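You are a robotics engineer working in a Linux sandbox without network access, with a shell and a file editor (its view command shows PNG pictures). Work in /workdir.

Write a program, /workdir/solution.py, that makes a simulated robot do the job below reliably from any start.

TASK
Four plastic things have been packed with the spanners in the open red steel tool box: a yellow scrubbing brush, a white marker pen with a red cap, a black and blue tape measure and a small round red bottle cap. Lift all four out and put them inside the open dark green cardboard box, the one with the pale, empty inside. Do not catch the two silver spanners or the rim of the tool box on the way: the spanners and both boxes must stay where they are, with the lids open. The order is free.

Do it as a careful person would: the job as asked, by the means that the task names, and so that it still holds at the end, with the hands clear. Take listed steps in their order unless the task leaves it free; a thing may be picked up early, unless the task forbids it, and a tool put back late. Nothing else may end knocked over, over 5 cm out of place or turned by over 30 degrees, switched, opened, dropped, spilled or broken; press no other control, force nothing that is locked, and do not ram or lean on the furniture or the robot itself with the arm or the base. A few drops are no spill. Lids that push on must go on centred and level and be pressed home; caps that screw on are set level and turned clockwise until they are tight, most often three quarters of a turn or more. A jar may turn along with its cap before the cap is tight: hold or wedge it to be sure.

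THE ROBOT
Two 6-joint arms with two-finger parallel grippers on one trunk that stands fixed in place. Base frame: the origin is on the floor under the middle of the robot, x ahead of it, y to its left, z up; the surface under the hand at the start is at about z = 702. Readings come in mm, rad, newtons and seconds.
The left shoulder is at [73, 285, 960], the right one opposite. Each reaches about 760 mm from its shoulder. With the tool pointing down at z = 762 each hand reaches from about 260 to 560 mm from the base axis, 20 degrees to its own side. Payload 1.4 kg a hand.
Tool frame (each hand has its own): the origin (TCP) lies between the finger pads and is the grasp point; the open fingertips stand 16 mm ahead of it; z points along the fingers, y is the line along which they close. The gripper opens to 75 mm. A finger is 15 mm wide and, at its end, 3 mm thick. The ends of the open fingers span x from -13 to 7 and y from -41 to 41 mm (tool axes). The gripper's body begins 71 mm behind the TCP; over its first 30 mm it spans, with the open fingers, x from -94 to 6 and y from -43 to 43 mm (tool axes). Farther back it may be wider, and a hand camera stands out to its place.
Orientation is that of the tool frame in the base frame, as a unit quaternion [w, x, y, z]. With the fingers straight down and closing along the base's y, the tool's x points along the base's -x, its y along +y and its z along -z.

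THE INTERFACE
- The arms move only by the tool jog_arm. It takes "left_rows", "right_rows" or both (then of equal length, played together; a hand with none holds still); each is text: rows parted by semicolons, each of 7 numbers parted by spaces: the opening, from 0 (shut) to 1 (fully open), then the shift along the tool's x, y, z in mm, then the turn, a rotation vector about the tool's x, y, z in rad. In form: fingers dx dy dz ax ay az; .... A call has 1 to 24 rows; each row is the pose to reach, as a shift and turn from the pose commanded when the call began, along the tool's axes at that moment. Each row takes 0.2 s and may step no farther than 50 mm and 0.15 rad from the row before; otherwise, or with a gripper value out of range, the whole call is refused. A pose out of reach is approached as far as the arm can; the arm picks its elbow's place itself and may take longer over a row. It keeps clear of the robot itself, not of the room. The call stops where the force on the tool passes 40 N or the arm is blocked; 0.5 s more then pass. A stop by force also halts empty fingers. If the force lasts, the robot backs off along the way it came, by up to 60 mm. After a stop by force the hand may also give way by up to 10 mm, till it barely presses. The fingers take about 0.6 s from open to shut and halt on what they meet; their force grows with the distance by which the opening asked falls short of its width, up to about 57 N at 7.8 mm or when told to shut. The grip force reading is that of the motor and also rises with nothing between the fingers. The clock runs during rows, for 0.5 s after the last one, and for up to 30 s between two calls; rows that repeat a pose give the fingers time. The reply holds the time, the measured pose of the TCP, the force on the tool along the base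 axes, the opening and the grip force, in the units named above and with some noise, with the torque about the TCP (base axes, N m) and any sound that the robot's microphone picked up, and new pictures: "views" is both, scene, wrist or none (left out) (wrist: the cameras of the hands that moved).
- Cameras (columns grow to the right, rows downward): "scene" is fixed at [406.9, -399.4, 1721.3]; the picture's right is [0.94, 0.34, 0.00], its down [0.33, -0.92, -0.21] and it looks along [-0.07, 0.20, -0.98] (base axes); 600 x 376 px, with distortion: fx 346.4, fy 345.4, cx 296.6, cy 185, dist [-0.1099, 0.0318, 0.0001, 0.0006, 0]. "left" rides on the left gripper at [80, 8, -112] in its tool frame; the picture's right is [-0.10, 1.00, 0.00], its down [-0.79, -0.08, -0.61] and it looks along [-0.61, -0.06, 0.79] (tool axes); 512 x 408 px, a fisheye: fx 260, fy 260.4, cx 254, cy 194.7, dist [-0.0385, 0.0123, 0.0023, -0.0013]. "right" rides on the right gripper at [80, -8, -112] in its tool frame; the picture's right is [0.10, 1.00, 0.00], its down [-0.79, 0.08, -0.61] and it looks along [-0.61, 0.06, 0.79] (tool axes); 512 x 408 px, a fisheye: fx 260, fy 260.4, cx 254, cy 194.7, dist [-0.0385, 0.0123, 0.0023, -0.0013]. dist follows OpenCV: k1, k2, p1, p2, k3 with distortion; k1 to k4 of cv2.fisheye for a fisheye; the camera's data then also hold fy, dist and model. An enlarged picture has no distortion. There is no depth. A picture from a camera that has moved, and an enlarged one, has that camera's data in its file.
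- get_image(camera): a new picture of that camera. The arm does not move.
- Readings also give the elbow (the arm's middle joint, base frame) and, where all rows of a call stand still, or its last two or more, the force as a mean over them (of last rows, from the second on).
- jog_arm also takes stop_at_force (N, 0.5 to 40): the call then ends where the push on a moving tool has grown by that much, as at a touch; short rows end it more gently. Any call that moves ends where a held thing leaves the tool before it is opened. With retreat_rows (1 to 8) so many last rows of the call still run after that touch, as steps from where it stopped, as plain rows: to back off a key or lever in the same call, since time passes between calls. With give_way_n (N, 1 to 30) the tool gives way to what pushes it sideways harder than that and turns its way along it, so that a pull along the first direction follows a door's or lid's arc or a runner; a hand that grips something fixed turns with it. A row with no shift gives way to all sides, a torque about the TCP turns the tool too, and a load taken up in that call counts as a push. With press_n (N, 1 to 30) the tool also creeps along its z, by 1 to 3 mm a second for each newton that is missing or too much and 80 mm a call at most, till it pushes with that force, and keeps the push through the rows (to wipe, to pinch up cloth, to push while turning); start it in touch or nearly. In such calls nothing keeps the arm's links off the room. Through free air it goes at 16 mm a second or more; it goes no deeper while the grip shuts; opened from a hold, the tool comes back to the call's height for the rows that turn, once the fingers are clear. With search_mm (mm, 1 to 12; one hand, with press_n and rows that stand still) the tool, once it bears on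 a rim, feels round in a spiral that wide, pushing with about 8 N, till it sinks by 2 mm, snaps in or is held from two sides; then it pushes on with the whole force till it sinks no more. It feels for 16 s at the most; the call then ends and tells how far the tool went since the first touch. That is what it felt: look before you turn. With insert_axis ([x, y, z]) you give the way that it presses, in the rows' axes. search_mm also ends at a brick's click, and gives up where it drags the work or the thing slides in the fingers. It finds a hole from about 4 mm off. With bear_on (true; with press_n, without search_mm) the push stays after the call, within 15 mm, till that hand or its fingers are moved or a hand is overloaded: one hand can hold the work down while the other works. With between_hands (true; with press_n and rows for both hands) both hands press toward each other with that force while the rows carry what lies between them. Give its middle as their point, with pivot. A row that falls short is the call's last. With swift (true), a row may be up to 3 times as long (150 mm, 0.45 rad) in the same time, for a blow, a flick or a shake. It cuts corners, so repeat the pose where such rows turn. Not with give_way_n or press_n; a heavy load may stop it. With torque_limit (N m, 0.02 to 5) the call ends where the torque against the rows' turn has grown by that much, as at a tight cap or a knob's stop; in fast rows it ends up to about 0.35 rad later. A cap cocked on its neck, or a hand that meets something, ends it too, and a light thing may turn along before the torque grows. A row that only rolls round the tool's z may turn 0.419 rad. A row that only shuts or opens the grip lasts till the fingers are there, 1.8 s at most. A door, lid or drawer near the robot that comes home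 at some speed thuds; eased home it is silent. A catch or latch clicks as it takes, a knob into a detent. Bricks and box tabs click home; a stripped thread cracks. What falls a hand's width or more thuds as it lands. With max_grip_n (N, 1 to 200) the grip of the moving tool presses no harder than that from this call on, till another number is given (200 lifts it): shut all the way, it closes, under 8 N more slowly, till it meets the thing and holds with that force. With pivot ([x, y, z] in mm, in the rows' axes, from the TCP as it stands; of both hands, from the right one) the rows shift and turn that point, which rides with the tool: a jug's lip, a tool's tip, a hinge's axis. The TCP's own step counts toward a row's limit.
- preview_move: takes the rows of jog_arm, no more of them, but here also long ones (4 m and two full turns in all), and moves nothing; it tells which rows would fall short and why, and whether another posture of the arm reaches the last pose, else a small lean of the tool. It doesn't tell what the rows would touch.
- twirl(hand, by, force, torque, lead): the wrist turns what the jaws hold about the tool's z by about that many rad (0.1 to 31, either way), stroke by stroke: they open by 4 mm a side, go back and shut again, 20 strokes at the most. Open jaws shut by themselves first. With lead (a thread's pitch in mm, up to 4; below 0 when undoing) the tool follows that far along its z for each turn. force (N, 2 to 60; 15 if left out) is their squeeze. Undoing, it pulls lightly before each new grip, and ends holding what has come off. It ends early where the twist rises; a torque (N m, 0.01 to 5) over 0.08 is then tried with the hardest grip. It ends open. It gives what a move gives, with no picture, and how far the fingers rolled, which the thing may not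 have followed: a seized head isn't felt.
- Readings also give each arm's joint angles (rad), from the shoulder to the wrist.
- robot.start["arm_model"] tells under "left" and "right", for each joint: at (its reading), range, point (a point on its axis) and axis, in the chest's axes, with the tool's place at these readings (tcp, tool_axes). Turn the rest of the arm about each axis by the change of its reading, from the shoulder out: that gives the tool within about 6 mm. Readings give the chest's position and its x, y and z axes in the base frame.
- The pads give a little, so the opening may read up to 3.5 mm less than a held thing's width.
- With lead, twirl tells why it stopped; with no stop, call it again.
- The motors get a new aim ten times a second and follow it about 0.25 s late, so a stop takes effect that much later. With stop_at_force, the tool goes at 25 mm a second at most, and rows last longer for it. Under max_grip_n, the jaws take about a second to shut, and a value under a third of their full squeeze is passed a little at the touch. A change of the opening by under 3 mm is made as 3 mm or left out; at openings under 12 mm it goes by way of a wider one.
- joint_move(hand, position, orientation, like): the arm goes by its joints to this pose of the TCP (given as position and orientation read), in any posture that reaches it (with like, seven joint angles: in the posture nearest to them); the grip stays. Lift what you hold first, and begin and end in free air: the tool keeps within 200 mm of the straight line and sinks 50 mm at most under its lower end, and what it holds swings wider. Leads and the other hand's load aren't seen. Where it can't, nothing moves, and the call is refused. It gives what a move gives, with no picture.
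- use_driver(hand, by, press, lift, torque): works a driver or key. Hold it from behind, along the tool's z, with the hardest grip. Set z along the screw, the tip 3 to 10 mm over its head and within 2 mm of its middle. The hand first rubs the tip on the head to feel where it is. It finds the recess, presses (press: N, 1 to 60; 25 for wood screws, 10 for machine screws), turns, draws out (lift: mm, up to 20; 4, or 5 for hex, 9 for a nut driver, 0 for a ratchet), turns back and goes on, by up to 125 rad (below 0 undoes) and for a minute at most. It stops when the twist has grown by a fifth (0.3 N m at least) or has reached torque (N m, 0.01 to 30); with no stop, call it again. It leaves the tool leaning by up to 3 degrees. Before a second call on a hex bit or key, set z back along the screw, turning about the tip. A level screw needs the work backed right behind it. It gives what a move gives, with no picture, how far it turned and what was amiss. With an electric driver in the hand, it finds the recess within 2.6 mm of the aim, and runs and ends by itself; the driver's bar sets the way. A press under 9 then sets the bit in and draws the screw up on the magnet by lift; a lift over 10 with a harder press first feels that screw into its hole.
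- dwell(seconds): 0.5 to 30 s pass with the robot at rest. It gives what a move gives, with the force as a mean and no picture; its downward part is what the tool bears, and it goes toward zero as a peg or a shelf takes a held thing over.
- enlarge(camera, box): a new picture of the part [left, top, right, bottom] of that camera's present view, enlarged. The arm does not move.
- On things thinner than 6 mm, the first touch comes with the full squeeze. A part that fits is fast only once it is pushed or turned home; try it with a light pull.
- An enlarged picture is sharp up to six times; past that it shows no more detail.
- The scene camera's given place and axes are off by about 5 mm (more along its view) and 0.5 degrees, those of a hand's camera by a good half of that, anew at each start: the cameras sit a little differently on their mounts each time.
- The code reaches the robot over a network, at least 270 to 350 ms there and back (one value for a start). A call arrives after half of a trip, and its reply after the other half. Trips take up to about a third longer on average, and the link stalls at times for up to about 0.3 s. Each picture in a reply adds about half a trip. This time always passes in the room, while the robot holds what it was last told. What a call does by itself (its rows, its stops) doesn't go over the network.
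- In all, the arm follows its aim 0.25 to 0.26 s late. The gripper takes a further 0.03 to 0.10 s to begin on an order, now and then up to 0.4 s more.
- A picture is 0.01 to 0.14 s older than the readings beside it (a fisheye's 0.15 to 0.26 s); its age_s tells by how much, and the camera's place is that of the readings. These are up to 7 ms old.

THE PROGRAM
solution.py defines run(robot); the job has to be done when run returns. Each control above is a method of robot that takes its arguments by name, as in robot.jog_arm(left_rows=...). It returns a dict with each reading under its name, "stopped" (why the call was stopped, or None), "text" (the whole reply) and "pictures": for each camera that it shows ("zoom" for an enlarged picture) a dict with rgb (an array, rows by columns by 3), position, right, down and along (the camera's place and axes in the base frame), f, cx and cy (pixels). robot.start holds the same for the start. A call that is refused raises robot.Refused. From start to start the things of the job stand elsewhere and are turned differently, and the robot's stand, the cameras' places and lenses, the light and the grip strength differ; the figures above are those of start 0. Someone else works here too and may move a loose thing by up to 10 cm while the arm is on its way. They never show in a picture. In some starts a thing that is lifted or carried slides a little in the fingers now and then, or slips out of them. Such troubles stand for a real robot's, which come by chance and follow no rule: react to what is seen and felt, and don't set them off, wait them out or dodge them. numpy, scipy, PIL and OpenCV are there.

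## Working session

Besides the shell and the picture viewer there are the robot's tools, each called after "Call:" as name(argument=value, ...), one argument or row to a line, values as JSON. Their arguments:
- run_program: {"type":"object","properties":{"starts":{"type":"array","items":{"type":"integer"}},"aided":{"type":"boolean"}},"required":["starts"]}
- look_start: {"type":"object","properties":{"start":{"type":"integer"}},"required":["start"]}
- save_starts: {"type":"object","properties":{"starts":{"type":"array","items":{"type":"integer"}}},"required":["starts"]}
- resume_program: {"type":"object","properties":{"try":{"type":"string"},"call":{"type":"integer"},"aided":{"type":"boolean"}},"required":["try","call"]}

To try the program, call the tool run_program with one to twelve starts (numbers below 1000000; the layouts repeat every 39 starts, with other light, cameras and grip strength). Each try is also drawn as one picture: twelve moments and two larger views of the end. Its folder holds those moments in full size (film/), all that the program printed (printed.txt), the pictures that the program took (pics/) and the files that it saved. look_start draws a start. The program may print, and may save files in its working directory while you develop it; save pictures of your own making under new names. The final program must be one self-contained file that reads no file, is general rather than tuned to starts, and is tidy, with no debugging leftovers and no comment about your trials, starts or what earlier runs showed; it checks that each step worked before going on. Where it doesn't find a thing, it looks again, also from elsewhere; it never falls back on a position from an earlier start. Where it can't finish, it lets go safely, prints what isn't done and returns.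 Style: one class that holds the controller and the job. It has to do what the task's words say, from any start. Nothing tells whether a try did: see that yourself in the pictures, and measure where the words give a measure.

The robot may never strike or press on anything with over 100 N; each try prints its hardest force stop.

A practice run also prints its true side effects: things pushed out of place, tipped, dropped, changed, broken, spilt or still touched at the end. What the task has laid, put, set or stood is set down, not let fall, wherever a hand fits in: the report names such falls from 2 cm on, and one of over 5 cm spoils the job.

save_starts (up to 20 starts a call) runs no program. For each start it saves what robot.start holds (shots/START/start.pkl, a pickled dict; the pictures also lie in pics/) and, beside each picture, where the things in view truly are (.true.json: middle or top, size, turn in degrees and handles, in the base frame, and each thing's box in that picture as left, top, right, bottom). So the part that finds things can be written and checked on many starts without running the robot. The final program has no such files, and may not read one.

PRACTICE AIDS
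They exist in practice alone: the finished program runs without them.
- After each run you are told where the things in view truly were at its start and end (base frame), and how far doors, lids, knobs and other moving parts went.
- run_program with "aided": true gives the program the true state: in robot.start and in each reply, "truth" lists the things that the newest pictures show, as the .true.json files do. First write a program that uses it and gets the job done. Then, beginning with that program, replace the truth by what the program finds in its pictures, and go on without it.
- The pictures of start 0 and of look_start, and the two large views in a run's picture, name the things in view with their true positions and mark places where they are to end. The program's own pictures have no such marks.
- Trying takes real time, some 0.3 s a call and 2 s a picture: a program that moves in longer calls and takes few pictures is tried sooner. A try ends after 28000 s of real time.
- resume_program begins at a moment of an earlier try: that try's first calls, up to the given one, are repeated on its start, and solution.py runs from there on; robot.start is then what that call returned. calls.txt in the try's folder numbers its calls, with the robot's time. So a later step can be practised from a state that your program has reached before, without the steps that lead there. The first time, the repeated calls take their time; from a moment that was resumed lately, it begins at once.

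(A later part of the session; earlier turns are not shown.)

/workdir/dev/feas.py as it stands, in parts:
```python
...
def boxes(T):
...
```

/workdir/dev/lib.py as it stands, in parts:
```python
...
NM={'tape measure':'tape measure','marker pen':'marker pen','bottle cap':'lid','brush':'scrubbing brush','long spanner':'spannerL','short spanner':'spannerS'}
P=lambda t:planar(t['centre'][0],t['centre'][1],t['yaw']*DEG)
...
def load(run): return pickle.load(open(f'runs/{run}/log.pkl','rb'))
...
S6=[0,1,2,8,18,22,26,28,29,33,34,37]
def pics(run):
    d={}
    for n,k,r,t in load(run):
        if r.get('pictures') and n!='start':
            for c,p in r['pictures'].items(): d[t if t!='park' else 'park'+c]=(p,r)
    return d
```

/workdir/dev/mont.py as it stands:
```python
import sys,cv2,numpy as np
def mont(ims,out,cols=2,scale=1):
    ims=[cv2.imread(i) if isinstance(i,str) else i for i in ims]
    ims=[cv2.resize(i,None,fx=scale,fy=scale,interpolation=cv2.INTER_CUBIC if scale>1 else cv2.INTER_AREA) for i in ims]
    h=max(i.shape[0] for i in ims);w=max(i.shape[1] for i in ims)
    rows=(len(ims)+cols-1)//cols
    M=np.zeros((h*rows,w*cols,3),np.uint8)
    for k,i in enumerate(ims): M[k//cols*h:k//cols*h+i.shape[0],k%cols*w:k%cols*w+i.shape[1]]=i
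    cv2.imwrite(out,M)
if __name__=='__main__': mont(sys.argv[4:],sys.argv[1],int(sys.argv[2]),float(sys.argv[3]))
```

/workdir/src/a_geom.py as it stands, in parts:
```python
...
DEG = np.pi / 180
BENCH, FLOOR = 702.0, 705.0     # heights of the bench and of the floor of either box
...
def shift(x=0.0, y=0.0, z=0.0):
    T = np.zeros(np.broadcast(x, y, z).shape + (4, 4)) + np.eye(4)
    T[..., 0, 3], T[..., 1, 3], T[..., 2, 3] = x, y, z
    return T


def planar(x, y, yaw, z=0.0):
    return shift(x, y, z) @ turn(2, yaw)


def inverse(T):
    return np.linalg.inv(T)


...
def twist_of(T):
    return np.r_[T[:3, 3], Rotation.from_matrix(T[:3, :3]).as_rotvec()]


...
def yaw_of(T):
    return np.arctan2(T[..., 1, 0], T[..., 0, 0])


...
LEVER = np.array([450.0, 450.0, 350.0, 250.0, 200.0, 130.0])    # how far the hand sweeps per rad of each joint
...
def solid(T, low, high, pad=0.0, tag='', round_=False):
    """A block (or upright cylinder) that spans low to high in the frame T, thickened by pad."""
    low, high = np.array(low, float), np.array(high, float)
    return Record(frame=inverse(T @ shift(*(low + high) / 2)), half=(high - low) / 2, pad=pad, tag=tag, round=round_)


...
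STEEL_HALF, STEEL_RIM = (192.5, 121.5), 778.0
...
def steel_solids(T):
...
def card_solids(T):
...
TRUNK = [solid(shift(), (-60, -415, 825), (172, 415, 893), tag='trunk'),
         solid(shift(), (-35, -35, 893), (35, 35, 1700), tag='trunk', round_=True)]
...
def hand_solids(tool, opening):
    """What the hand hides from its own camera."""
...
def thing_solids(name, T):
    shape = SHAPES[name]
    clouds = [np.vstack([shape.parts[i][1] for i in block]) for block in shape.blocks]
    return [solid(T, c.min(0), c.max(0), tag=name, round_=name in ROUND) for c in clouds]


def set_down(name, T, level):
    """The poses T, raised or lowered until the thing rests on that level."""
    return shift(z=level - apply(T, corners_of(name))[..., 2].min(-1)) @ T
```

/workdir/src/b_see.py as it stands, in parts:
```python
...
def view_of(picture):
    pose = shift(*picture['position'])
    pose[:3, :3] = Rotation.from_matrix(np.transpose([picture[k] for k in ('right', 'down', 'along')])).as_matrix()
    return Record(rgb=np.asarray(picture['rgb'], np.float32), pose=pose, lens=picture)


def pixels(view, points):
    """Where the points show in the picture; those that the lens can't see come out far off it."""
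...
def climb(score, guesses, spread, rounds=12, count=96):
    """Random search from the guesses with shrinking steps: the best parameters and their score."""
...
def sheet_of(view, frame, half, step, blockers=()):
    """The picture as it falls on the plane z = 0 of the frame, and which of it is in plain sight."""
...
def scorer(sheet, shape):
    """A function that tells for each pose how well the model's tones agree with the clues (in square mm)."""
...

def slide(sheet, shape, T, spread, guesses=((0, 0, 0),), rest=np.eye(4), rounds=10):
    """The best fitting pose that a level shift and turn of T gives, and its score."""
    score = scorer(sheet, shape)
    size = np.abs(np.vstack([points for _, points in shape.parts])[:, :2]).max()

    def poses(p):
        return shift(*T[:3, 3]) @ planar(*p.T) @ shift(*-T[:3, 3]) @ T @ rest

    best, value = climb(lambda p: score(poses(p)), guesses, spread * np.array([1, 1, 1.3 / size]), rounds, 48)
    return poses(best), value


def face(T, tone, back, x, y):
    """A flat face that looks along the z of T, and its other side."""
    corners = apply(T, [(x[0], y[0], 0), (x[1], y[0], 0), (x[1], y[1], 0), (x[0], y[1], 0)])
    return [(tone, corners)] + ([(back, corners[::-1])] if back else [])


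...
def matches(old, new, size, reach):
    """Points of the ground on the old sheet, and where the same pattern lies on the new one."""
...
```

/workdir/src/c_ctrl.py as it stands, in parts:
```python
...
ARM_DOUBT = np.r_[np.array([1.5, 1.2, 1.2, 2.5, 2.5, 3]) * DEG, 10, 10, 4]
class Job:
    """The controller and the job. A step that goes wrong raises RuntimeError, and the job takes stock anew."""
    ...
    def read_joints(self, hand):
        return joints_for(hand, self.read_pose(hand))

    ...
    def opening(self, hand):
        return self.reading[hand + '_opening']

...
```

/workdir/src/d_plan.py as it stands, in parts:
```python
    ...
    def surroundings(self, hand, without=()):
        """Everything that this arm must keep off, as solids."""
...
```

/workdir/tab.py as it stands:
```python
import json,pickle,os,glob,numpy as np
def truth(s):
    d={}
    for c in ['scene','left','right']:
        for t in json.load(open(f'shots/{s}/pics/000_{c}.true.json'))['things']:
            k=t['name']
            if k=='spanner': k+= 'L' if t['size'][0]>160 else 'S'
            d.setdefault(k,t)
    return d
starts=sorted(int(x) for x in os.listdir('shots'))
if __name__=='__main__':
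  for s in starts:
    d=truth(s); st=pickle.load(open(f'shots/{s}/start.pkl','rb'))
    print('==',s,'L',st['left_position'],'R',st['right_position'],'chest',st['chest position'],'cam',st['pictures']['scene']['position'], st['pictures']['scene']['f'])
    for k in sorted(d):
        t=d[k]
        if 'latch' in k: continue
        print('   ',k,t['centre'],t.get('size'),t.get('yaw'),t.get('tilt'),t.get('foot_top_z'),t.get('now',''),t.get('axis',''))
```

```bash
cd /workdir; cat src/d_plan.py; cat dev/lib.py dev/collect.py
```

```text
    # ------------------------------------------------------------------------------------------ room to move

    def surroundings(self, hand, without=()):
        """Everything that this arm must keep off, as solids."""
        solids = [solid(shift(), (-2000, -2000, 0), (2000, 2000, FLOOR), tag='floor')] + TRUNK
        solids += steel_solids(self.steel) + (card_solids(self.card) if self.card is not None else [])
        for name, T in self.things.items():
            solids += thing_solids(name, T) if name not in without else []
        for T in self.bottles:
            solids += thing_solids('bottle', T)
        return solids + (arm_solids(other_than(hand), self.joints(other_than(hand))) if hand else [])

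    def room(self, hand, opening, solids, load=None, target=None, floor=6.0):
        """A function from joint angles to the gap left to each solid. load: balls that ride with the tool.
        Gaps that are narrow on purpose (to the floor, to the target) are credited with an allowance."""
        balls = hand_balls(hand, opening) + ([load] if load is not None else [])
        tags = np.array([s.tag for s in solids])
        allowance = np.zeros((4 + len(balls), len(solids)), np.float32)
        allowance[0, tags == 'trunk'] = FAR
        allowance[4, tags == 'floor'] = floor
        allowance[4:6, tags == target] = 8
        allowance[8:, tags == 'floor'] = floor + 3
        allowance[8:, np.isin(tags, TO_MOVE + ('card',))] = 5

        def measure(q):
            links = link_poses(hand, np.atleast_2d(q))
            groups = list(zip(links, LINK_BALLS)) + [(links[-1], b) for b in balls]
            return np.minimum(gaps(groups, solids) + allowance, FAR).min(1)
        return measure

    def slack(self, hand, q):
        """How far these true joint angles are from the nearest limit of the readings."""
        q = q - self.arms[hand].error[:6]
        return np.minimum(q - LIMITS[:, 0], LIMITS[:, 1] - q).min(-1)

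    def rate(self, hand, tools, room):
        """Joint angles for the tool poses and what it costs to stand there (infinite where it can't be done)."""
        q = joints_for(hand, tools)
        slack = self.slack(hand, q)
        cost = np.full(len(q), np.inf)
        able = slack > 0.06
        if able.any():
            gap = room(q[able])
            cost[able] = np.where(gap.min(1) > 5, risk(gap).sum(1) + (0.12 / slack[able]) ** 2, np.inf)
        return q, cost

    # --------------------------------------------------------------------------------------------------- paths

    def way_out(self, hand, q, room):
        """Steps from a tight spot up into open space, by a beam search that keeps the gaps wide."""
        trails, costs = q[None, None], np.zeros(1)
        for _ in range(32):
            if room(trails[0, -1]).min() > 32:
                break
            parent = np.arange(240) % len(trails)
            step = RANDOM.normal(size=(240, 6)) * [4, 4, 3, 2 * DEG, 2 * DEG, 2.5 * DEG] + [0, 0, 7, 0, 0, 0]
            step[:len(trails)] = [0, 0, 9, 0, 0, 0]
            s = step.T
            tools = shift(*s[:3]) @ tool_pose(hand, trails[parent, -1]) @ turn(0, s[3]) @ turn(1, s[4]) @ turn(2, s[5])
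            new = joints_for(hand, tools)
            slack = self.slack(hand, new)
            cost = (0.7 * costs[parent] + risk(room(new)).sum(1) + (0.08 / np.maximum(slack, 0.002)) ** 2
                    - 0.04 * s[2])
            best = np.argsort(cost)[:16]
            trails, costs = np.concatenate([trails[parent[best]], new[best, None]], 1), cost[best]
        return trails[0]

    def bridge(self, hand, start, goal, room):
        """A route between two open spots, by trees grown from both ends; None if none is found."""
        need = min(room(start).min() - 1, room(goal).min() - 1, 24)
        trees = [[[start]], [[goal]]]

        def grow(tree, aim):
            route = min(tree, key=lambda r: np.linalg.norm((r[-1] - aim) * LEVER))
            line = resample([route[-1], aim], 14)[1:]
            free = np.cumprod((room(line).min(1) > need) & (self.slack(hand, line) > 0)).sum()
            tree += [route + [line[i]] for i in range(free - 1, -1, -5)]
            return route + [line[free - 1]] if free else route, free == len(line)

        for attempt in range(1500):
            side = attempt % 2
            spread = RANDOM.normal(size=6) * [0.4, 0.5, 0.4, 0.5, 0.4, 0.5] * RANDOM.uniform(0.2, 1.3)
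            aim = start + RANDOM.uniform() * (goal - start) + spread - [0, 0.3, 0, 0.15, 0, 0]
            route = grow(trees[side], aim)[0] if attempt else [start]
            back, met = grow(trees[1 - side], route[-1])
            if met:
                return np.array(back + route[::-1] if side else route + back[::-1])
            need = max(need * 0.998, min(need, 8))
        return None

    def relax(self, hand, path, room, rounds, loaded=False):
        """Pull the path short and smooth while pushing it away from obstacles and joint limits."""
        if loaded:
            footprints = [apply(T, grid((-x, x), (-y, y), (0,)).T)[:, :2]
                          for T, (x, y) in ((self.steel, STEEL_HALF), (self.card, CARD_HALF))]
            fence = ConvexHull(np.vstack(footprints)).equations
            up = tool_pose(hand, path[0])[2, :3]

        def field(q):
            cost = risk(room(q), 22).sum(1) + (0.08 / np.maximum(self.slack(hand, q), 0.01)) ** 2
            if loaded:      # carry over the boxes, and upright
                tools = tool_pose(hand, q)
                beyond = (tools[:, :2, 3] @ fence[:, :2].T + fence[:, 2]).max(1) + 40
                cost += (np.maximum(beyond, 0) / 35) ** 2 + 4 * (1 - tools[:, 2, :3] @ up)
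            return cost

        def total(p):
            links = np.linalg.norm(np.diff(p, axis=0) * LEVER, axis=1)
            return field(p[1:-1]).sum() + (links ** 2).sum() / 200, room((p[1:] + p[:-1]) / 2).min()

        stride = 4.0
        for i in range(rounds):
            if i % 10 == 0:
                path = resample(path, 10)
                n = len(path) - 2
                if n < 1:
                    break
                second = 2 * np.eye(n) - np.eye(n, k=1) - np.eye(n, k=-1)
                smoother = np.linalg.inv(second + 0.1 * np.eye(n))
                cost, tightest = total(path)
                stride = max(stride, 2.0)
            probes = path[1:-1, None] + np.vstack([np.zeros(6), np.diag(0.7 / LEVER)])
            values = field(probes.reshape(-1, 6)).reshape(n, 7)
            slope = (values[:, 1:] - values[:, :1]) / 0.7 - np.diff(path * LEVER, 2, axis=0) / 100
            slope /= np.maximum(np.linalg.norm(slope, axis=1, keepdims=True) / 0.4, 1)
            step = smoother @ slope
            trial = path.copy()
            trial[1:-1] -= stride * step / max(np.linalg.norm(step, axis=1).max(), 1e-6) / LEVER
            trial_cost, trial_tightest = total(trial)
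            if trial_cost < cost and trial_tightest > min(tightest - 0.5, 6):
                path, cost, tightest, stride = trial, trial_cost, trial_tightest, min(stride * 1.4, 14)
            else:
                stride *= 0.5
        return path

    def route(self, hand, start, goal, room, loaded=False):
        """A clear path in true joint angles, or None."""
        ends = min(room(start).min(), room(goal).min())
        line = resample([start, goal], 5)
        if len(line) < 30 and room(line).min() > min(ends - 2, 8):
            return self.relax(hand, line, room, 30)
        for _ in range(2):
            head, tail = self.way_out(hand, start, room), self.way_out(hand, goal, room)
            middle = self.bridge(hand, head[-1], tail[-1], room)
            if middle is not None:
                path = self.relax(hand, np.vstack([head, middle, tail[::-1]]), room, 100, loaded)
                if room(resample(path, 4)).min() > min(ends - 2, 5):
                    return path
        return None

    # ------------------------------------------------------------------------------------- grasps and places

    def grasps(self, name, T, hand, without=()):
        """The good ways for this hand to take the thing at T, best first."""
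        solids = self.surroundings(None, tuple(without) + (name,)) + thing_solids(name, T)
        level = apply(T, corners_of(name))[:, 2].min()
        found = []
        for h in SHAPES[name].holds:
            axis = T[:3, :3] @ h.axis
            if abs(axis[2]) > 0.5:
                continue
            opening = min(h.width + 24, FULL_OPENING)
            flip, skew, roll, pitch = grid((-90, 90), h.skews, h.rolls, range(-50, 31, 10)) * DEG
            tools = turn(2, np.arctan2(axis[1], axis[0]) + flip + skew) @ DOWN @ turn(0, roll) @ turn(1, pitch)
            tools = shift(*apply(T, h.point)[0]) @ tools @ shift(1, 0, -6)
            tips = hand_balls(hand, opening)[0]
            lowest = (apply(tools, tips)[..., 2] - tips[:, 3]).min(1)
            low_thing = apply(T, h.point)[0, 2] < level + 14
            tools = shift(z=np.where(low_thing | (lowest < level + 2), level + 2 - lowest, 0)) @ tools
            q, cost = self.rate(hand, tools, self.room(hand, opening, solids, target=name, floor=FAR))
            cost += (h.cost + (pitch / (40 * DEG)) ** 2 + (skew / (9 * DEG)) ** 2
                     + 2 * (roll / max(max(h.rolls) * DEG, 0.1)) ** 2)
            found += [Record(hand=hand, hold=h, opening=opening, tool=tools[i], q=q[i], cost=cost[i],
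                             carried=inverse(tools[i]) @ T) for i in np.flatnonzero(np.isfinite(cost))]
        return sorted(found, key=lambda g: g.cost)

    def spots(self, name, T, box, half, solids, step=11.0):
        """Poses in which the thing, lying as it does at T, fits on the floor of a box, and what each costs."""
        lying = turn(2, -yaw_of(T)) @ T
        lying[:3, 3] = 0
        yaws = np.arange(0, 360, SHAPES[name].yaw_step) * DEG
        poses = []
        for yaw in yaws:
            outline = apply(turn(2, yaw) @ lying, corners_of(name))[:, :2]
            low, high = 7 - np.array(half) - outline.min(0) + [3, 0], np.array(half) - 7 - outline.max(0) - [3, 0]
            if (low < high).all():
                x, y = grid(*[np.linspace(a, b, int((b - a) / s) + 2) for a, b, s in zip(low, high, (2 * step, step))])
                poses.append(box @ planar(x, y, yaw) @ lying)
        poses = set_down(name, np.concatenate(poses), FLOOR)
        gap = gaps([(poses, balls_of(name, shift()))], [s for s in solids if s.tag != 'floor'])[:, 0]
        return poses[gap.min(1) > 1], risk(gap + 5).sum(1)[gap.min(1) > 1]

    def placings(self, name, grasps, poses, costs, solids):
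        """For each pose of the thing, the cheapest of the grasps that can set it down there."""
        best = {}
        for g in grasps:
            room = self.room(g.hand, g.hold.width + 12, solids, floor=FAR)
            for lean in (0, -10, 10):
                extra = g.cost + abs(lean) / 5
                todo = np.array([i for i in range(len(poses)) if i not in best or best[i].cost > costs[i] + extra + 0.5],
                                int)
                if len(todo):
                    things = set_down(name, poses[todo] @ inverse(g.carried) @ turn(1, lean * DEG) @ g.carried, FLOOR)
                    tools = things @ inverse(g.carried)
                    q, cost = self.rate(g.hand, tools, room)
                    cost += costs[todo] + extra + 0.15 * np.abs(q - g.q).max(1)
                    for k in np.flatnonzero(np.isfinite(cost)):
                        if todo[k] not in best or cost[k] < best[todo[k]].cost:
                            best[todo[k]] = Record(grasp=g, thing=things[k], tool=tools[k], q=q[k], cost=cost[k])
        return sorted(best.values(), key=lambda p: p.cost)

    def viewpoint(self, hand, points):
        """Joint angles of a roomy pose from which the hand's camera sees most of the points, and that share."""
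        solids, arm = self.surroundings(hand), self.arms[hand]
        yaw, roll, pitch, far = RANDOM.uniform((-np.pi, -0.8, -0.8, 210), (np.pi, 0.8, 0.8, 380), (3000, 4)).T
        tools = (shift(*points[RANDOM.integers(len(points), size=3000)].T) @ turn(2, yaw) @ DOWN @ turn(0, roll)
                 @ turn(1, pitch) @ shift(0.26 * far - 80, 0, 112 - 0.97 * far))
        room = self.room(hand, FULL_OPENING, solids)
        q, cost = self.rate(hand, tools, lambda q: room(q) - (12 if arm.seen_at is None else 0))
        cost += 0.3 * np.abs(q - self.joints(hand)).max(1) + far / 400
        points = points[RANDOM.permutation(len(points))[:150]]
        options = [(np.inf, None, 0)]
        for i in np.argsort(cost)[:min(150, np.isfinite(cost).sum())]:
            view = Record(pose=tools[i] @ arm.mount, lens=self.robot.start['pictures'][hand])
            share = in_sight(view, points, solids + hand_solids(tools[i], FULL_OPENING)).mean()
            options.append((cost[i] - 6 * share, q[i], share))
        return min(options, key=lambda option: option[0])[1:]
import sys,time,pickle,glob,os; sys.path.insert(0,'dev'); sys.path.insert(0,'.')
from tab import truth,starts
from mont import mont
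for f in ['a_geom','b_see','c_find']:
    if os.path.exists(f'src/{f}.py'): exec(compile(open(f'src/{f}.py').read(),f'src/{f}.py','exec'))
np.set_printoptions(precision=1,suppress=True,linewidth=170)
NM={'tape measure':'tape measure','marker pen':'marker pen','bottle cap':'lid','brush':'scrubbing brush','long spanner':'spannerL','short spanner':'spannerS'}
P=lambda t:planar(t['centre'][0],t['centre'][1],t['yaw']*DEG)
def start(s): return pickle.load(open(f'shots/{s}/start.pkl','rb'))
def load(run): return pickle.load(open(f'runs/{run}/log.pkl','rb'))
def xyy(T): return np.r_[T[:2,3],yaw_of(T)]
def diff(A,B): return np.r_[A[:2,3]-B[:2,3],((yaw_of(A)-yaw_of(B))/DEG+180)%360-180]
def show(view,clouds,sc=1.5,gam=0.75,label=''):
    im=cv2.resize(view.rgb[:,:,::-1],None,fx=sc,fy=sc,interpolation=cv2.INTER_CUBIC); im=(255*(np.clip(im,0,255)/255.)**gam).astype(np.uint8)
    for c in clouds:
        for u in (pixels(view,c)+0.5)*sc-0.5: cv2.circle(im,np.int32(np.clip(u,-999,9999)*16),12,(255,255,0),-1,cv2.LINE_AA,4)
    cv2.putText(im,str(label),(3,14),0,0.5,(0,255,255),1)
    return im
S6=[0,1,2,8,18,22,26,28,29,33,34,37]
def pics(run):
    d={}
    for n,k,r,t in load(run):
        if r.get('pictures') and n!='start':
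            for c,p in r['pictures'].items(): d[t if t!='park' else 'park'+c]=(p,r)
    return d

    def zoom(self, points):
        scene = view_of(self.robot.start['pictures']['scene'])
        uv = pixels(scene, points); size = np.array(scene.rgb.shape[1::-1])
        box = np.r_[np.clip(uv.min(0), 0, size), np.clip(uv.max(0) + 1, 0, size)]
        return self.robot.enlarge(camera='scene', box=[int(v) for v in box])

import pickle, time
class Rec:
    def __init__(s, r): s.r = r; s.start = r.start; s.Refused = r.Refused; s.log = [('start', {}, r.start, None)]; s.tag = ''
    def __getattr__(s, n):
        def f(**k):
            rep = getattr(s.r, n)(**k); s.log.append((n, k, rep, s.tag)); return rep
        return f
def run(robot):
    R = Rec(robot); J = Job(R); T = {}; lags = []
    def absorb(rep):
        tr = rep['truth']
        for t in (tr if isinstance(tr, list) else [x for v in tr.values() for x in (v['things'] if isinstance(v, dict) else v)]):
            T[t['name'] + (('L' if t['size'][0] > 160 else 'S') if t['name'] == 'spanner' else '')] = t
        P = lambda t: planar(t['centre'][0], t['centre'][1], t['yaw'] * DEG)
        NM = {'tape measure':'tape measure','marker pen':'marker pen','bottle cap':'lid','brush':'scrubbing brush','long spanner':'spannerL','short spanner':'spannerS'}
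        J.steel = P(T['red tool box']); J.card = P(T['green brake pad box'])
        J.things = {k: set_down(k, P(T[v]), FLOOR) for k, v in NM.items() if v in T}
        J.bottles = [set_down('bottle', P(T['fuel bottle cap']), BENCH)] if 'fuel bottle cap' in T else []
    old = J.learn_lag
    def spy(hand, travel):
        a = J.arms[hand]; q = J.read_joints(hand); want = a.aim - a.lag[:, 0] - a.lag[:, 1] * a.sense
        lags.append((hand, q, a.aim.copy(), a.sense.copy(), a.lag.copy(), travel, np.linalg.norm((tool_pose(hand, want) - J.read_pose(hand))[:3, 3]))); old(hand, travel)
    J.learn_lag = spy
    try:
        absorb(robot.start); t0 = time.time()
        for h in HANDS:
            J.park(h); R.tag = 'park'; robot_pic = R.get_image(camera=h)
        R.tag = 'scene'; absorb(R.get_image(camera='scene'))
        R.tag = 'steel'; J.zoom(block(J.steel, (-215, -145, 702), (215, 145, 780)))
        R.tag = 'card'; J.zoom(block(J.card, (-170, -140, 702), (170, 220, 780)))
        h = 'left' if J.steel[1, 3] > 150 else 'right'
        q, share = J.viewpoint(h, apply(J.steel, grid(np.linspace(-180, 180, 15), np.linspace(-110, 110, 9), (706,)).T))
        print(h, 'share', share); R.tag = 'view'; J.go(h, q, look=True)
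        for name in ('bottle cap', 'brush'):
            G = J.grasps(name, J.things[name], h, ('tape measure',)) if name in J.things else []
            if not G: name = 'marker pen'; G = J.grasps(name, J.things[name], h)
            if G:
                room = J.free_room(h); path = resample(J.route(h, J.joints(h), G[0].q, room), 3)
                far = np.linalg.norm(tool_pose(h, path)[:, :3, 3] - G[0].tool[:3, 3], axis=1)
                k = np.flatnonzero(far > 75)[-1]; R.tag = name; J.follow(h, path[:k + 1], room, look=True)
        q, cost = J.rate(h, shift(*J.card[:2, 3], 850) @ turn(2, yaw_of(J.card) + np.arange(4) * np.pi / 2) @ DOWN, J.free_room(h))
        if np.isfinite(cost.min()):
            R.tag = 'over'; J.go(h, q[cost.argmin()], look=True)
        print('errs', np.round([l[-1] for l in lags], 1), 'friction', np.round(J.arms[h].lag[:, 1] * 1e3, 1), 'real', round(time.time() - t0), 'sim', J.reading['time_s'])
    finally:
        pickle.dump(R.log, open('log.pkl', 'wb')); pickle.dump(lags, open('lags.pkl', 'wb'))
```

View /workdir/start0/pics/000_scene.png

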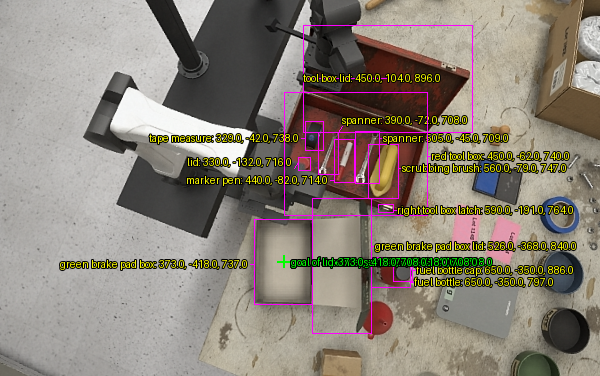

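```bash
cd /workdir; cat dev/t_box.py dev/fake.py dev/mont.py tab.py; ls runs v | head -100
```

```text
from lib import *
out={};ims=[]
for s in list(map(int,sys.argv[1:])) or S6:
    d=pics(f'006_start{s}');T=truth(s);t=time.time();v=view_of(d['scene'][0]);B=list(TRUNK);A={}
    for k,M in (('steel',STEEL),('card',CARD)):
        F=shift(560,-80,775);sh=sheet_of(v,F,(460,690),3.,B)
        G=search(coarser(sh,4 if k=='steel' else 2,M.clues),M,shift(z=-775),8,230,520 if k=='steel' else 330)
        A[k],q=slide(sh,M,F,5,G,shift(z=-775));A[k+'0']=A[k]
    vc,vs=view_of(d['card'][0]),view_of(d['steel'][0])
    sh=sheet_of(vc,A['card']@shift(0,70,775),(220,220),1.25,TRUNK);A['card'],q=slide(sh,CARD,A['card'],3);jc=judge(sh,CARD,A['card'])
    sh=sheet_of(vs,A['steel']@shift(0,60,778),(300,240),1.5,TRUNK+card_solids(A['card'])[4:]);A['steel'],q=slide(sh,STEEL,A['steel'],3);js=judge(sh,STEEL,A['steel'])
    sh=sheet_of(vs,A['steel']@shift(z=FLOOR),STEEL_HALF,1.,TRUNK+card_solids(A['card'])+steel_solids(A['steel']));r=[]
    X=A['steel']@inverse(P(T['red tool box']))
    for name in ('brush','tape measure','marker pen','bottle cap','long spanner','short spanner'):
        A[name]=hunt(sh,name);j=judge(sh,SHAPES[name],A[name]);e=diff(A[name],X@P(T[NM[name]]))
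        r.append(f'{name[:3]} {e[0]:.1f} {e[1]:.1f} {(e[2]+90)%180-90:.0f}{"L" if A[name][2,2]<.9 else ""} {j[0]:.1f}/{j[1]:.2f}');claim(sh,SHAPES[name],A[name])
    print(s,diff(A['steel0'],A['steel']),diff(A['card0'],A['card']),'card',diff(A['card'],X@P(T['green brake pad box'])),'|',' | '.join(r),f'{time.time()-t:.0f}s',flush=True);out[s]=A
pickle.dump(out,open('v/boxes.pkl','wb'))
"""kinematic stand-in for the robot (no pictures of its own)"""
from lib import *
import copy
class Fake:
    class Refused(Exception): pass
    def __init__(s,n):
        s.start=start(n); s.start['truth']=[dict(t,name=t['name']) for t in truth(n).values()]; s.r=dict(s.start); s.cmd={}; s.calls=0; s.rows=0; s.trace=[]
        for h in HANDS:
            T=shift(*s.r[h+'_position']);T[:3,:3]=Rotation.from_quat(np.roll(s.r[h+'_orientation'],-1)).as_matrix();s.cmd[h]=T
        s.width=lambda h,o:o
    def jog_arm(s,**k):
        s.r=dict(s.r); s.calls+=1
        for h in HANDS:
            if h+'_rows' in k:
                rows=np.array([[float(v) for v in r.split()] for r in k[h+'_rows'].split(';')]); assert len(rows)<=24
                Ts=[s.cmd[h]]+[s.cmd[h]@pose_of(r[1:]) for r in rows]
                for a,b in zip(Ts[:-1],Ts[1:]):
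                    t=twist_of(inverse(a)@b); assert np.linalg.norm(t[:3])<=50 and np.linalg.norm(t[3:])<=0.15,t
                s.cmd[h]=T=Ts[-1]; s.rows+=len(rows); s.trace.append((h,np.array(Ts)))
                s.r[h+'_position']=list(T[:3,3]); s.r[h+'_orientation']=list(np.roll(Rotation.from_matrix(T[:3,:3]).as_quat(),1)); s.r[h+'_opening']=s.width(h,rows[-1,0]*75)
                s.r['time_s']+=0.9+0.2*len(rows)
        return s.r
    def get_image(s,**k): return s.r
    def enlarge(s,**k): return s.r
if __name__=='__main__':
    g={};exec(compile(open('solution.py').read(),'solution.py','exec'),g);os.chdir('/workdir')
    for n in map(int,sys.argv[1:]):
        F=Fake(n);os.chdir('/tmp');t=time.time();g['run'](F);os.chdir('/workdir');print(n,F.calls,F.rows,round(time.time()-t))
import sys,cv2,numpy as np
def mont(ims,out,cols=2,scale=1):
    ims=[cv2.imread(i) if isinstance(i,str) else i for i in ims]
    ims=[cv2.resize(i,None,fx=scale,fy=scale,interpolation=cv2.INTER_CUBIC if scale>1 else cv2.INTER_AREA) for i in ims]
    h=max(i.shape[0] for i in ims);w=max(i.shape[1] for i in ims)
    rows=(len(ims)+cols-1)//cols
    M=np.zeros((h*rows,w*cols,3),np.uint8)
    for k,i in enumerate(ims): M[k//cols*h:k//cols*h+i.shape[0],k%cols*w:k%cols*w+i.shape[1]]=i
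    cv2.imwrite(out,M)
if __name__=='__main__': mont(sys.argv[4:],sys.argv[1],int(sys.argv[2]),float(sys.argv[3]))
import json,pickle,os,glob,numpy as np
def truth(s):
    d={}
    for c in ['scene','left','right']:
        for t in json.load(open(f'shots/{s}/pics/000_{c}.true.json'))['things']:
            k=t['name']
            if k=='spanner': k+= 'L' if t['size'][0]>160 else 'S'
            d.setdefault(k,t)
    return d
starts=sorted(int(x) for x in os.listdir('shots'))
if __name__=='__main__':
  for s in starts:
    d=truth(s); st=pickle.load(open(f'shots/{s}/start.pkl','rb'))
    print('==',s,'L',st['left_position'],'R',st['right_position'],'chest',st['chest position'],'cam',st['pictures']['scene']['position'], st['pictures']['scene']['f'])
    for k in sorted(d):
        t=d[k]
        if 'latch' in k: continue
        print('   ',k,t['centre'],t.get('size'),t.get('yaw'),t.get('tilt'),t.get('foot_top_z'),t.get('now',''),t.get('axis',''))
runs:
003_start3
004_start3
005_start3
006_start0
006_start1
006_start18
006_start2
006_start22
006_start26
006_start28
006_start29
006_start33
006_start34
006_start37
006_start8

v:
a.png
b.png
boxes.pkl
scene0.png
scene1.png
scene2.png
scene3.png
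scene4.png
```

```bash
cd /workdir; cat > dev/t_sheet.py <<'E'
from lib import *
B=pickle.load(open('v/boxes.pkl','rb'));ims=[]
for s in S6:
    d=pics(f'006_start{s}');A=B[s];vs=view_of(d['steel'][0])
    sh=sheet_of(vs,A['steel']@shift(-50,0,FLOOR),(150,125),0.8,TRUNK+card_solids(A['card'])+steel_solids(A['steel']))
    im=(255*(np.clip(sh.rgb[::-1,:,::-1],0,255)/255)**0.6*(0.55+0.45*sh.seen[::-1,:,None])).astype(np.uint8).copy()
    cv2.putText(im,str(s),(3,14),0,0.5,(0,255,255),1);ims.append(im)
mont(ims,'v/a.png',4)
E
python dev/t_sheet.py
```

```text
(no output)
```

View /workdir/v/a.png

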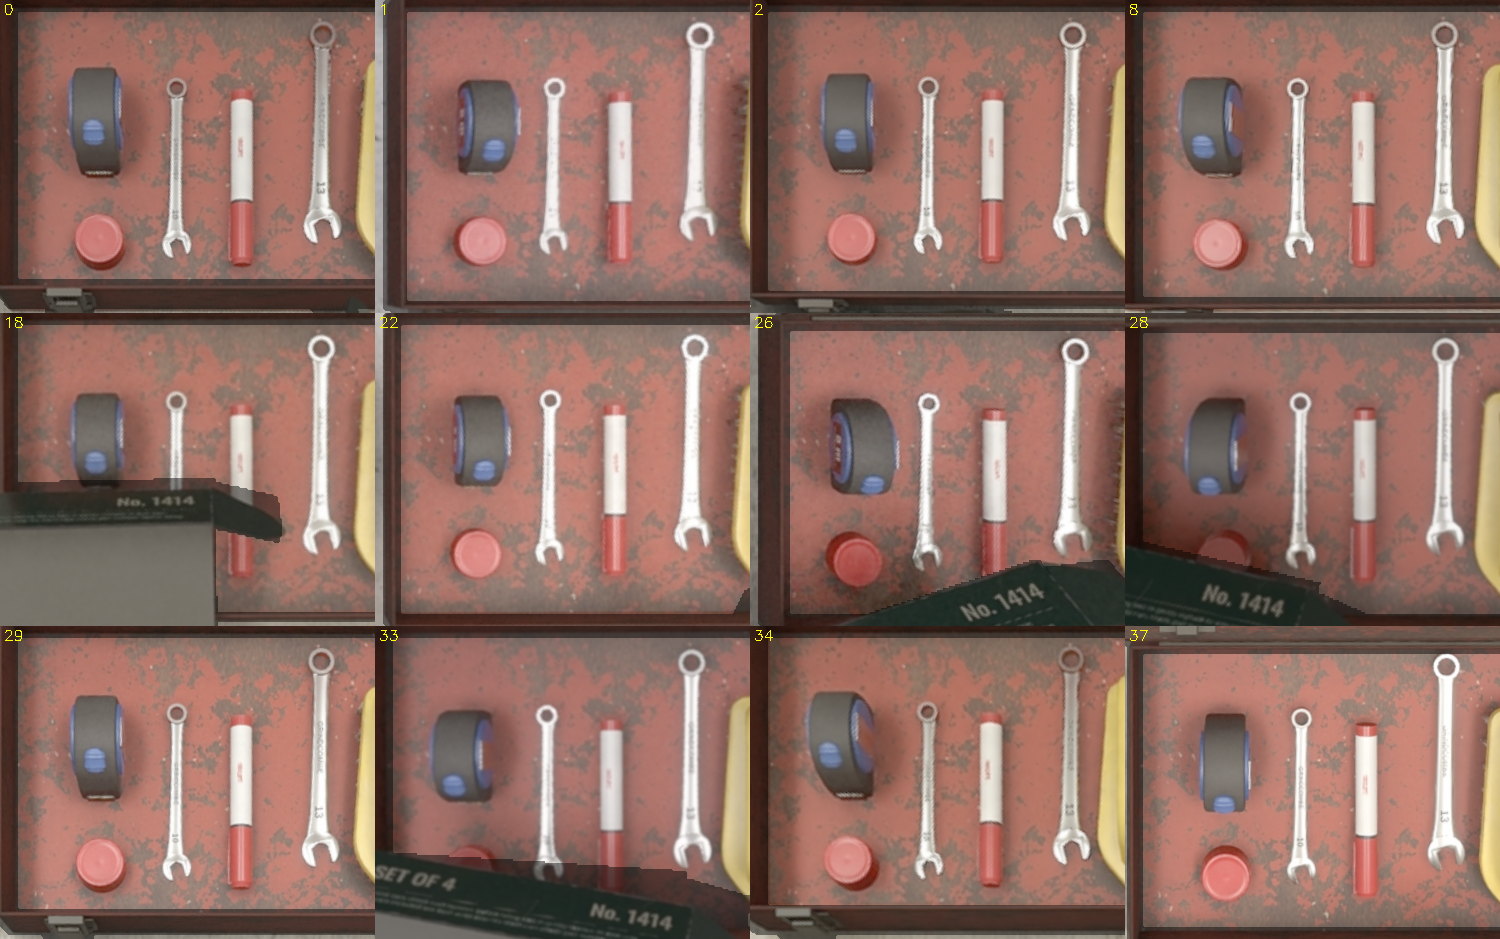

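```bash
cd /workdir; python - <<'E'
import re
p='src/b_see.py';s=open(p).read()
old=s[s.index('def slide('):s.index('def face(')]
new='''def slide(sheet, shape, T, spread, guesses=((0, 0, 0),), rest=np.eye(4), rounds=10):
    """The best fitting pose that a level shift and turn of T gives, and its score."""
    score = scorer(sheet, shape)
    size = np.abs(np.vstack([points for _, points in shape.parts])[:, :2]).max()
    level = planar(*T[:2, 3], yaw_of(sheet.frame), T[2, 3])

    def poses(p):
        return level @ planar(*p.T) @ inverse(level) @ T @ rest

    best, value = climb(lambda p: score(poses(p)), guesses, spread * np.array([1, 1, 1.3 / size]), rounds, 48)
    return poses(best), value


'''
s=s.replace(old,new);open(p,'w').write(s)
E
cat > src/e_look.py <<'E'

    # ------------------------------------------------------------------------- where the hand truly is

    def hand_view(self, hand, picture):
        view = view_of(picture)
        view.pose = self.tool(hand) @ self.arms[hand].mount
        return view

    def blockers(self, hand, without=()):
        """What may stand between this hand's camera and the floor."""
        tool, held = self.tool(hand), self.arms[hand].held
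        return (self.surroundings(hand, without)[1:] + hand_solids(tool, self.opening(hand))
                + (thing_solids(held.name, tool @ held.carried) if held and held.name not in without else []))

    def fit_arm(self, hand, picture, points, uv, prior, doubt):
        """The arm's error that best explains why the points show at uv, and the doubt that is left."""
        arm, view = self.arms[hand], view_of(picture)

        def shown(error):
            view.pose = self.tool(hand, error) @ arm.mount
            return pixels(view, points).ravel()

        error = arm.error
        for _ in range(5):
            now = shown(error)
            slope = np.array([shown(error + step) - now for step in np.diag(ARM_DOUBT / 50)]).T / (ARM_DOUBT / 50)
            miss = uv.ravel() - now
            weight = min(25 / len(points), 1) / (1 + (miss / max(2 * np.median(np.abs(miss)), 1.5)) ** 2)
            left = inverse((slope.T * weight) @ slope + inverse(doubt))
            error = error + left @ ((slope.T * weight) @ miss + inverse(doubt) @ (prior - error))
        return error, left

    def register(self, hand, picture, chart):
        """Put the arm's error right by matching the ground in the picture with a chart of it. False if it fails."""
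        arm, q = self.arms[hand], self.read_joints(hand)
        moved = 1 if arm.seen_at is None else min(np.linalg.norm((q - arm.seen_at) * LEVER) / 400, 1)
        prior, doubt = arm.error, arm.doubt + np.diag((ARM_DOUBT * (0.03 + 0.2 * moved)) ** 2)
        for step, size, reach in ((3.0, 7, 17), (2.0, 8, 9), (1.25, 10, 4))[arm.seen_at is not None:]:
            view = self.hand_view(hand, picture)
            old = sheet_of(chart.view, chart.frame, chart.half, step, chart.blockers)
            new = sheet_of(view, chart.frame, chart.half, step, self.blockers(hand))
            points, seen = matches(old, new, size, reach)
            agree = np.zeros(len(points), bool)
            if len(points) >= 8:
                agree = cv2.findHomography(points[:, :2], seen[:, :2], cv2.RANSAC, 1.3 * step)[1].ravel() > 0
            DEBUG(step, len(points), agree.sum())
            if agree.sum() < 9:
                arm.error = prior
                return False
            arm.error, left = self.fit_arm(hand, picture, points[agree], pixels(view, seen[agree]), prior, doubt)
        arm.doubt, arm.seen_at = left, q
        return True
E
cat >> dev/lib.py <<'E'
DEBUG=lambda *a:None
def job():
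    src=''.join(open(f).read() for f in sorted(glob.glob('src/[c-z]_*.py')))
    exec(compile(src,'job','exec'),globals())
E
sed -i "s/for f in \['a_geom','b_see','c_find'\]/for f in ['a_geom','b_see']/" dev/lib.py
cat > dev/t_reg.py <<'E'
from lib import *
import lib; lib.job(); from lib import *
B=pickle.load(open('v/boxes.pkl','rb'));ims=[];out={}
for s in list(map(int,sys.argv[1:])) or S6:
    L=load(f'006_start{s}');d=pics(f'006_start{s}');A=B[s];T=truth(s)
    J=Job(Record(start=L[0][2]));J.steel,J.card=A['steel'],A['card'];X=A['steel']@inverse(P(T['red tool box']))
    J.things={k:set_down(k,X@P(T[v]),FLOOR) for k,v in NM.items() if v in T};J.reading=d['scene'][1]
    ch={'steel':Record(view=view_of(d['steel'][0]),frame=J.steel@shift(z=FLOOR),half=STEEL_HALF,blockers=J.surroundings(None)[1:]),
        'card':Record(view=view_of(d['card'][0]),frame=J.card@shift(0,20,BENCH),half=(230,230),blockers=J.surroundings(None)[1:]+[solid(J.card,(-111,-76,690),(111,76,706)),solid(J.steel,(-192,-121,690),(192,121,706))])}
    for tag in ('view','bottle cap','marker pen','brush','over'):
        if tag not in d: continue
        p,r=d[tag];h=list(r['pictures'])[0];J.reading=r;log=[];lib.DEBUG=lambda *a:log.append(f'{a[2]}/{a[1]}');t=time.time();T0=J.tool(h)
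        ok=J.register(h,p,ch['card' if tag=='over' else 'steel']);T1=J.tool(h)
        print(s,h[0],tag[:5].ljust(5),int(ok),' '.join(log).ljust(22),'d',(T1-T0)[:3,3],twist_of(inverse(T0)@T1)[3:]/DEG,'e',J.arms[h].error[:6]/DEG,J.arms[h].error[6:],f'{time.time()-t:.1f}s')
        v=J.hand_view(h,p);out[s,tag]=(v,J.blockers(h,tuple(NM)),dict(J.things),J.steel,J.card,h,T1,ok)
pickle.dump(out,open('v/handviews.pkl','wb'))
E
python dev/t_reg.py
```

```text
0 r view  1 21/26 57/59 108/116    d [ 5.3  2.9 -5. ] [-1.6 -0.2 -3.2] e [ 0.1  0.5  0.2  1.  -0.3 -2.7] [8.7 3.6 0. ] 0.5s
0 r bottl 1 19/23 57/58            d [ 5.3  1.6 -1.4] [-0.2  0.3 -0.2] e [ 0.1  0.8 -0.6  1.8 -0.2 -2.9] [13.4  4.9 -2.9] 0.2s
0 r brush 1 47/57 118/121          d [-1.8  2.1  1.3] [-0.8  0.2  0. ] e [ 0.6  0.4 -0.6  2.9 -0.3 -2.4] [17.6  4.5 -3.9] 0.2s
0 r over  1 26/51 64/75            d [-4.3 -4.6 -1.3] [-0.   0.3 -0.3] e [ 0.2  0.8 -0.8  3.  -0.4 -3.1] [14.   2.1 -4. ] 0.5s
1 r view  1 14/17 60/60 139/140    d [11.8 -4.9 -8. ] [-0.  -2.1 -1.6] e [-0.2  0.4 -0.1 -1.   2.  -1.4] [ 7.6 -0.2 -0.7] 0.2s
1 r bottl 1 36/38 90/91            d [-4.7  1.3 -2.1] [-0.4 -0.3 -0.1] e [ 0.1  0.8 -0.3 -1.2  1.4 -1.2] [ 4.9 -2.1 -1. ] 0.2s
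1 r brush 1 39/44 96/99            d [-3.6  3.8  0.1] [-0.6 -0.3 -0.4] e [ 0.9  0.6 -0.4 -0.7  1.  -0.8] [ 7.7 -3.9 -2. ] 0.2s
1 r over  0 6/12                   d [0. 0. 0.] [ 0. -0. -0.] e [ 0.9  0.6 -0.4 -0.7  1.  -0.8] [ 7.7 -3.9 -2. ] 0.1s
2 r view  1 25/32 77/81 150/162    d [-9.3  3.5  4.7] [-0.9  0.4 -0.5] e [ 0.5 -0.5 -0.1 -0.4 -0.3  0.2] [-7.9 -1.3  0.1] 0.2s
2 r bottl 1 32/32 74/74            d [ 4.3 -7.5 -3. ] [-0.   0.1  0.4] e [ 0.  -0.1 -0.  -0.8 -0.2  0.1] [-6.6 -6.1  0.1] 0.2s
2 r brush 1 40/45 77/83            d [-2.6 -1.  -2.5] [-0.5 -0.1 -0.6] e [-0.  -0.1  0.2 -0.6 -0.5 -0.7] [-7.8 -6.9 -0.4] 0.2s
2 r over  1 71/91 183/203          d [ 5.4 13.6  5. ] [-1.1  0.8  0.1] e [ 0.2 -0.5  0.1 -1.  -1.5 -0.4] [-6.4  3.6  1.6] 0.6s
8 r view  1 16/18 57/58 130/136    d [-11.5  -8.2  11.2] [ 0.2 -0.1  2.6] e [-0.4 -1.2 -0.2  1.7  0.1  2.1] [-10.1  -4.2   1.5] 0.2s
8 r bottl 1 36/38 77/81            d [ 3.   0.4 -2.8] [-0.  -0.1 -0.1] e [-0.8 -0.9 -0.2  1.4 -0.1  1.6] [-9.5 -1.5  0.7] 0.2s
8 r brush 1 25/30 66/73            d [-3.  -2.1 -8.2] [-0.9  0.1  0.2] e [-1.  -0.2 -0.3  1.9 -0.4  1.2] [-11.1  -1.7   1.2] 0.2s
8 r over  1 11/30 27/36            d [4.8 2.  4.2] [ 0.6 -1.   0.2] e [-1.2 -0.2 -1.1  1.6 -0.8  1.2] [-11.9  -1.    3.4] 0.7s
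18 r view  1 11/17 51/55 103/106    d [  0.2 -15.6  -4.9] [ 3.4 -2.5 -3. ] e [-0.3  0.   0.2  3.3  2.1 -3. ] [8.1 1.1 1.6] 0.3s
18 r marke 1 28/30 54/55            d [-2.7 -9.4 -3.3] [-1.5 -1.2  0.3] e [-0.1  0.3  0.5  3.8  0.6 -2.9] [ 12.9 -10.5   3. ] 0.2s
18 r brush 1 32/43 70/75            d [-3.2  4.2 -0.5] [-0.4 -0.3 -0.2] e [ 0.5  0.2  0.7  3.8  0.5 -2.5] [ 14.6 -12.7   1.9] 0.2s
18 r over  1 60/86 122/130          d [5.  4.7 5.2] [ 1.  -0.4  0.5] e [ 0.4  0.6 -0.5  3.5  0.4 -2.1] [ 12.4 -10.1   5.4] 0.6s
22 r view  1 13/16 72/76 133/139    d [-4.9 17.2 -0.4] [ 0.8 -0.4  1.1] e [ 1.   0.2 -0.1 -0.7  0.7  2. ] [-2.2  9.2 -0.1] 0.3s
22 r bottl 1 17/20 76/78            d [3.7 2.4 1.3] [ 0.6 -0.3  0.2] e [ 1.   0.1 -0.5 -0.7  1.   2.2] [-1.1  9.5 -0.3] 0.2s
22 r brush 1 25/32 83/86            d [-3.7  0.2 -1.3] [-0.5  0.3 -0.5] e [ 1.3  0.3 -0.6 -0.2  1.   2.1] [-2.   9.4 -0.6] 0.2s
22 r over  1 18/33 33/53            d [1.7 7.9 2.3] [-1.4  0.1 -0.1] e [ 1.2 -0.3 -0.2 -1.   0.   1.8] [-2.8 15.7  0.5] 0.7s
26 r view  1 13/20 44/47 94/99      d [ 1.1 -6.5 -2.2] [ 0.7 -1.6 -0.8] e [-0.1  0.1  0.1  0.6  1.6 -0.8] [ 1.4 -0.4  0.2] 0.3s
26 r marke 1 30/31 56/58            d [-3.2 -3.  -2. ] [-0.9 -0.4  0.1] e [ 0.3  0.3  0.3  0.9  1.1 -0.6] [ 3.8 -5.6  0.9] 0.2s
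26 r brush 1 33/36 61/66            d [-1.6  3.7 -0.1] [-0.1 -0.3 -0.1] e [ 0.9  0.2  0.3  0.9  0.9 -0.1] [ 4.9 -7.6  0.3] 0.2s
26 r over  1 67/80 125/126          d [2.8 0.7 1.3] [-0.7 -0.1  0. ] e [ 0.9  0.2  0.1  0.5  0.6 -0.1] [ 4.8 -7.2  0.7] 0.6s
28 r view  0 8/11                   d [0. 0. 0.] [ 0. -0.  0.] e [0. 0. 0. 0. 0. 0.] [0. 0. 0.] 0.0s
28 r marke 0 6/10                   d [0. 0. 0.] [0. 0. 0.] e [0. 0. 0. 0. 0. 0.] [0. 0. 0.] 0.0s
28 r brush 1 10/14 42/45 80/85      d [14.1 19.  -5.6] [-0.6  1.3 -4.1] e [ 1.   0.6 -0.1  0.4  1.4 -3.5] [17.7 14.6 -0. ] 0.3s
28 r over  1 38/41 81/81            d [-0.5  5.  -2.3] [-0.5 -0.4 -0.3] e [ 0.7  0.5 -0.2  0.7  0.8 -4.1] [17.6 19.5 -2.5] 0.7s
29 r view  1 20/29 78/78 161/162    d [  6.6 -13.2  -5.5] [ 2.4 -0.   1.6] e [-0.8  0.5  0.2  2.3  0.4 -0.3] [11.  -2.4  0.4] 0.3s
29 r bottl 1 19/20 51/52            d [-6.2  1.7 -4.5] [-0.1 -0.7 -0.1] e [-0.3  0.9  0.1  1.9 -0.4  0.1] [ 8.8 -5.7  0.1] 0.1s
29 r brush 1 26/26 57/60            d [ 0.  -2.8 -2.8] [-0.4  0.2 -0.1] e [-0.5  1.2  0.1  2.1 -0.4 -0.2] [ 7.3 -5.4  0.2] 0.1s
33 l view  1 29/30 85/88 156/161    d [1.7 4.  2. ] [-0.8 -0.5 -0.6] e [-0.4 -0.2 -0.1 -0.4 -0.7  0.2] [-0.7  2.9  0. ] 0.4s
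33 l marke 1 60/68 119/124          d [ 0.5 -2.  -0.6] [-0.3 -0.1  0.2] e [-0.1 -0.1 -0.2 -0.7 -0.6  0.2] [-1.1  4.2 -0.5] 0.3s
33 l brush 1 41/41 87/87            d [-1.3  3.  -0.5] [-0.3 -0.3 -0.2] e [-0.2 -0.2 -0.2 -0.3 -0.4  0.2] [-1.6  5.  -0.4] 0.3s
34 l view  1 25/30 85/89 156/161    d [-0.5 -4.1  1.2] [-1.9  0.5  1. ] e [ 0.7  0.3  0.1 -1.7  1.6 -1.1] [-4.7  1.2 -1.1] 0.3s
34 l bottl 1 12/14 51/53            d [1.5 5.  1.9] [ 1.  -0.1 -0.2] e [ 0.3  0.1 -0.1 -2.3  1.5 -1.1] [-7.9  3.4 -1. ] 0.2s
34 l brush 1 43/44 87/91            d [-3.2 -1.9 -1.6] [-0.4  0.1  0.5] e [ 0.4  0.3 -0.5 -1.8  1.5 -1.6] [-9.7  2.8 -1.5] 0.2s
37 r view  1 28/28 75/79 156/160    d [ 5.1 -8.8 -1.2] [-1.2  1.7  1.9] e [-0.9  0.1  0.   1.8  0.2  1.3] [9.3 2.4 1.1] 0.4s
37 r bottl 1 33/36 90/91            d [ 4.1 -1.6 -0.4] [ 0.9  0.1 -0.7] e [ 0.   0.2 -0.3  2.1  1.   1.5] [14.2 -2.7 -0.6] 0.3s
37 r brush 1 38/39 121/121          d [-2.6  2.6 -0.3] [-0.3 -0.1  0.2] e [ 0.6  0.2 -0.4  2.6  0.8  2.4] [15.3 -4.7 -1.1] 0.3s
37 r over  1 80/105 136/161         d [-1.2 -0.7 -1.7] [-0.3 -0.1 -0.1] e [ 0.4  0.2 -0.3  2.1  0.8  2. ] [13.6 -3.3 -1.6] 1.0s
```

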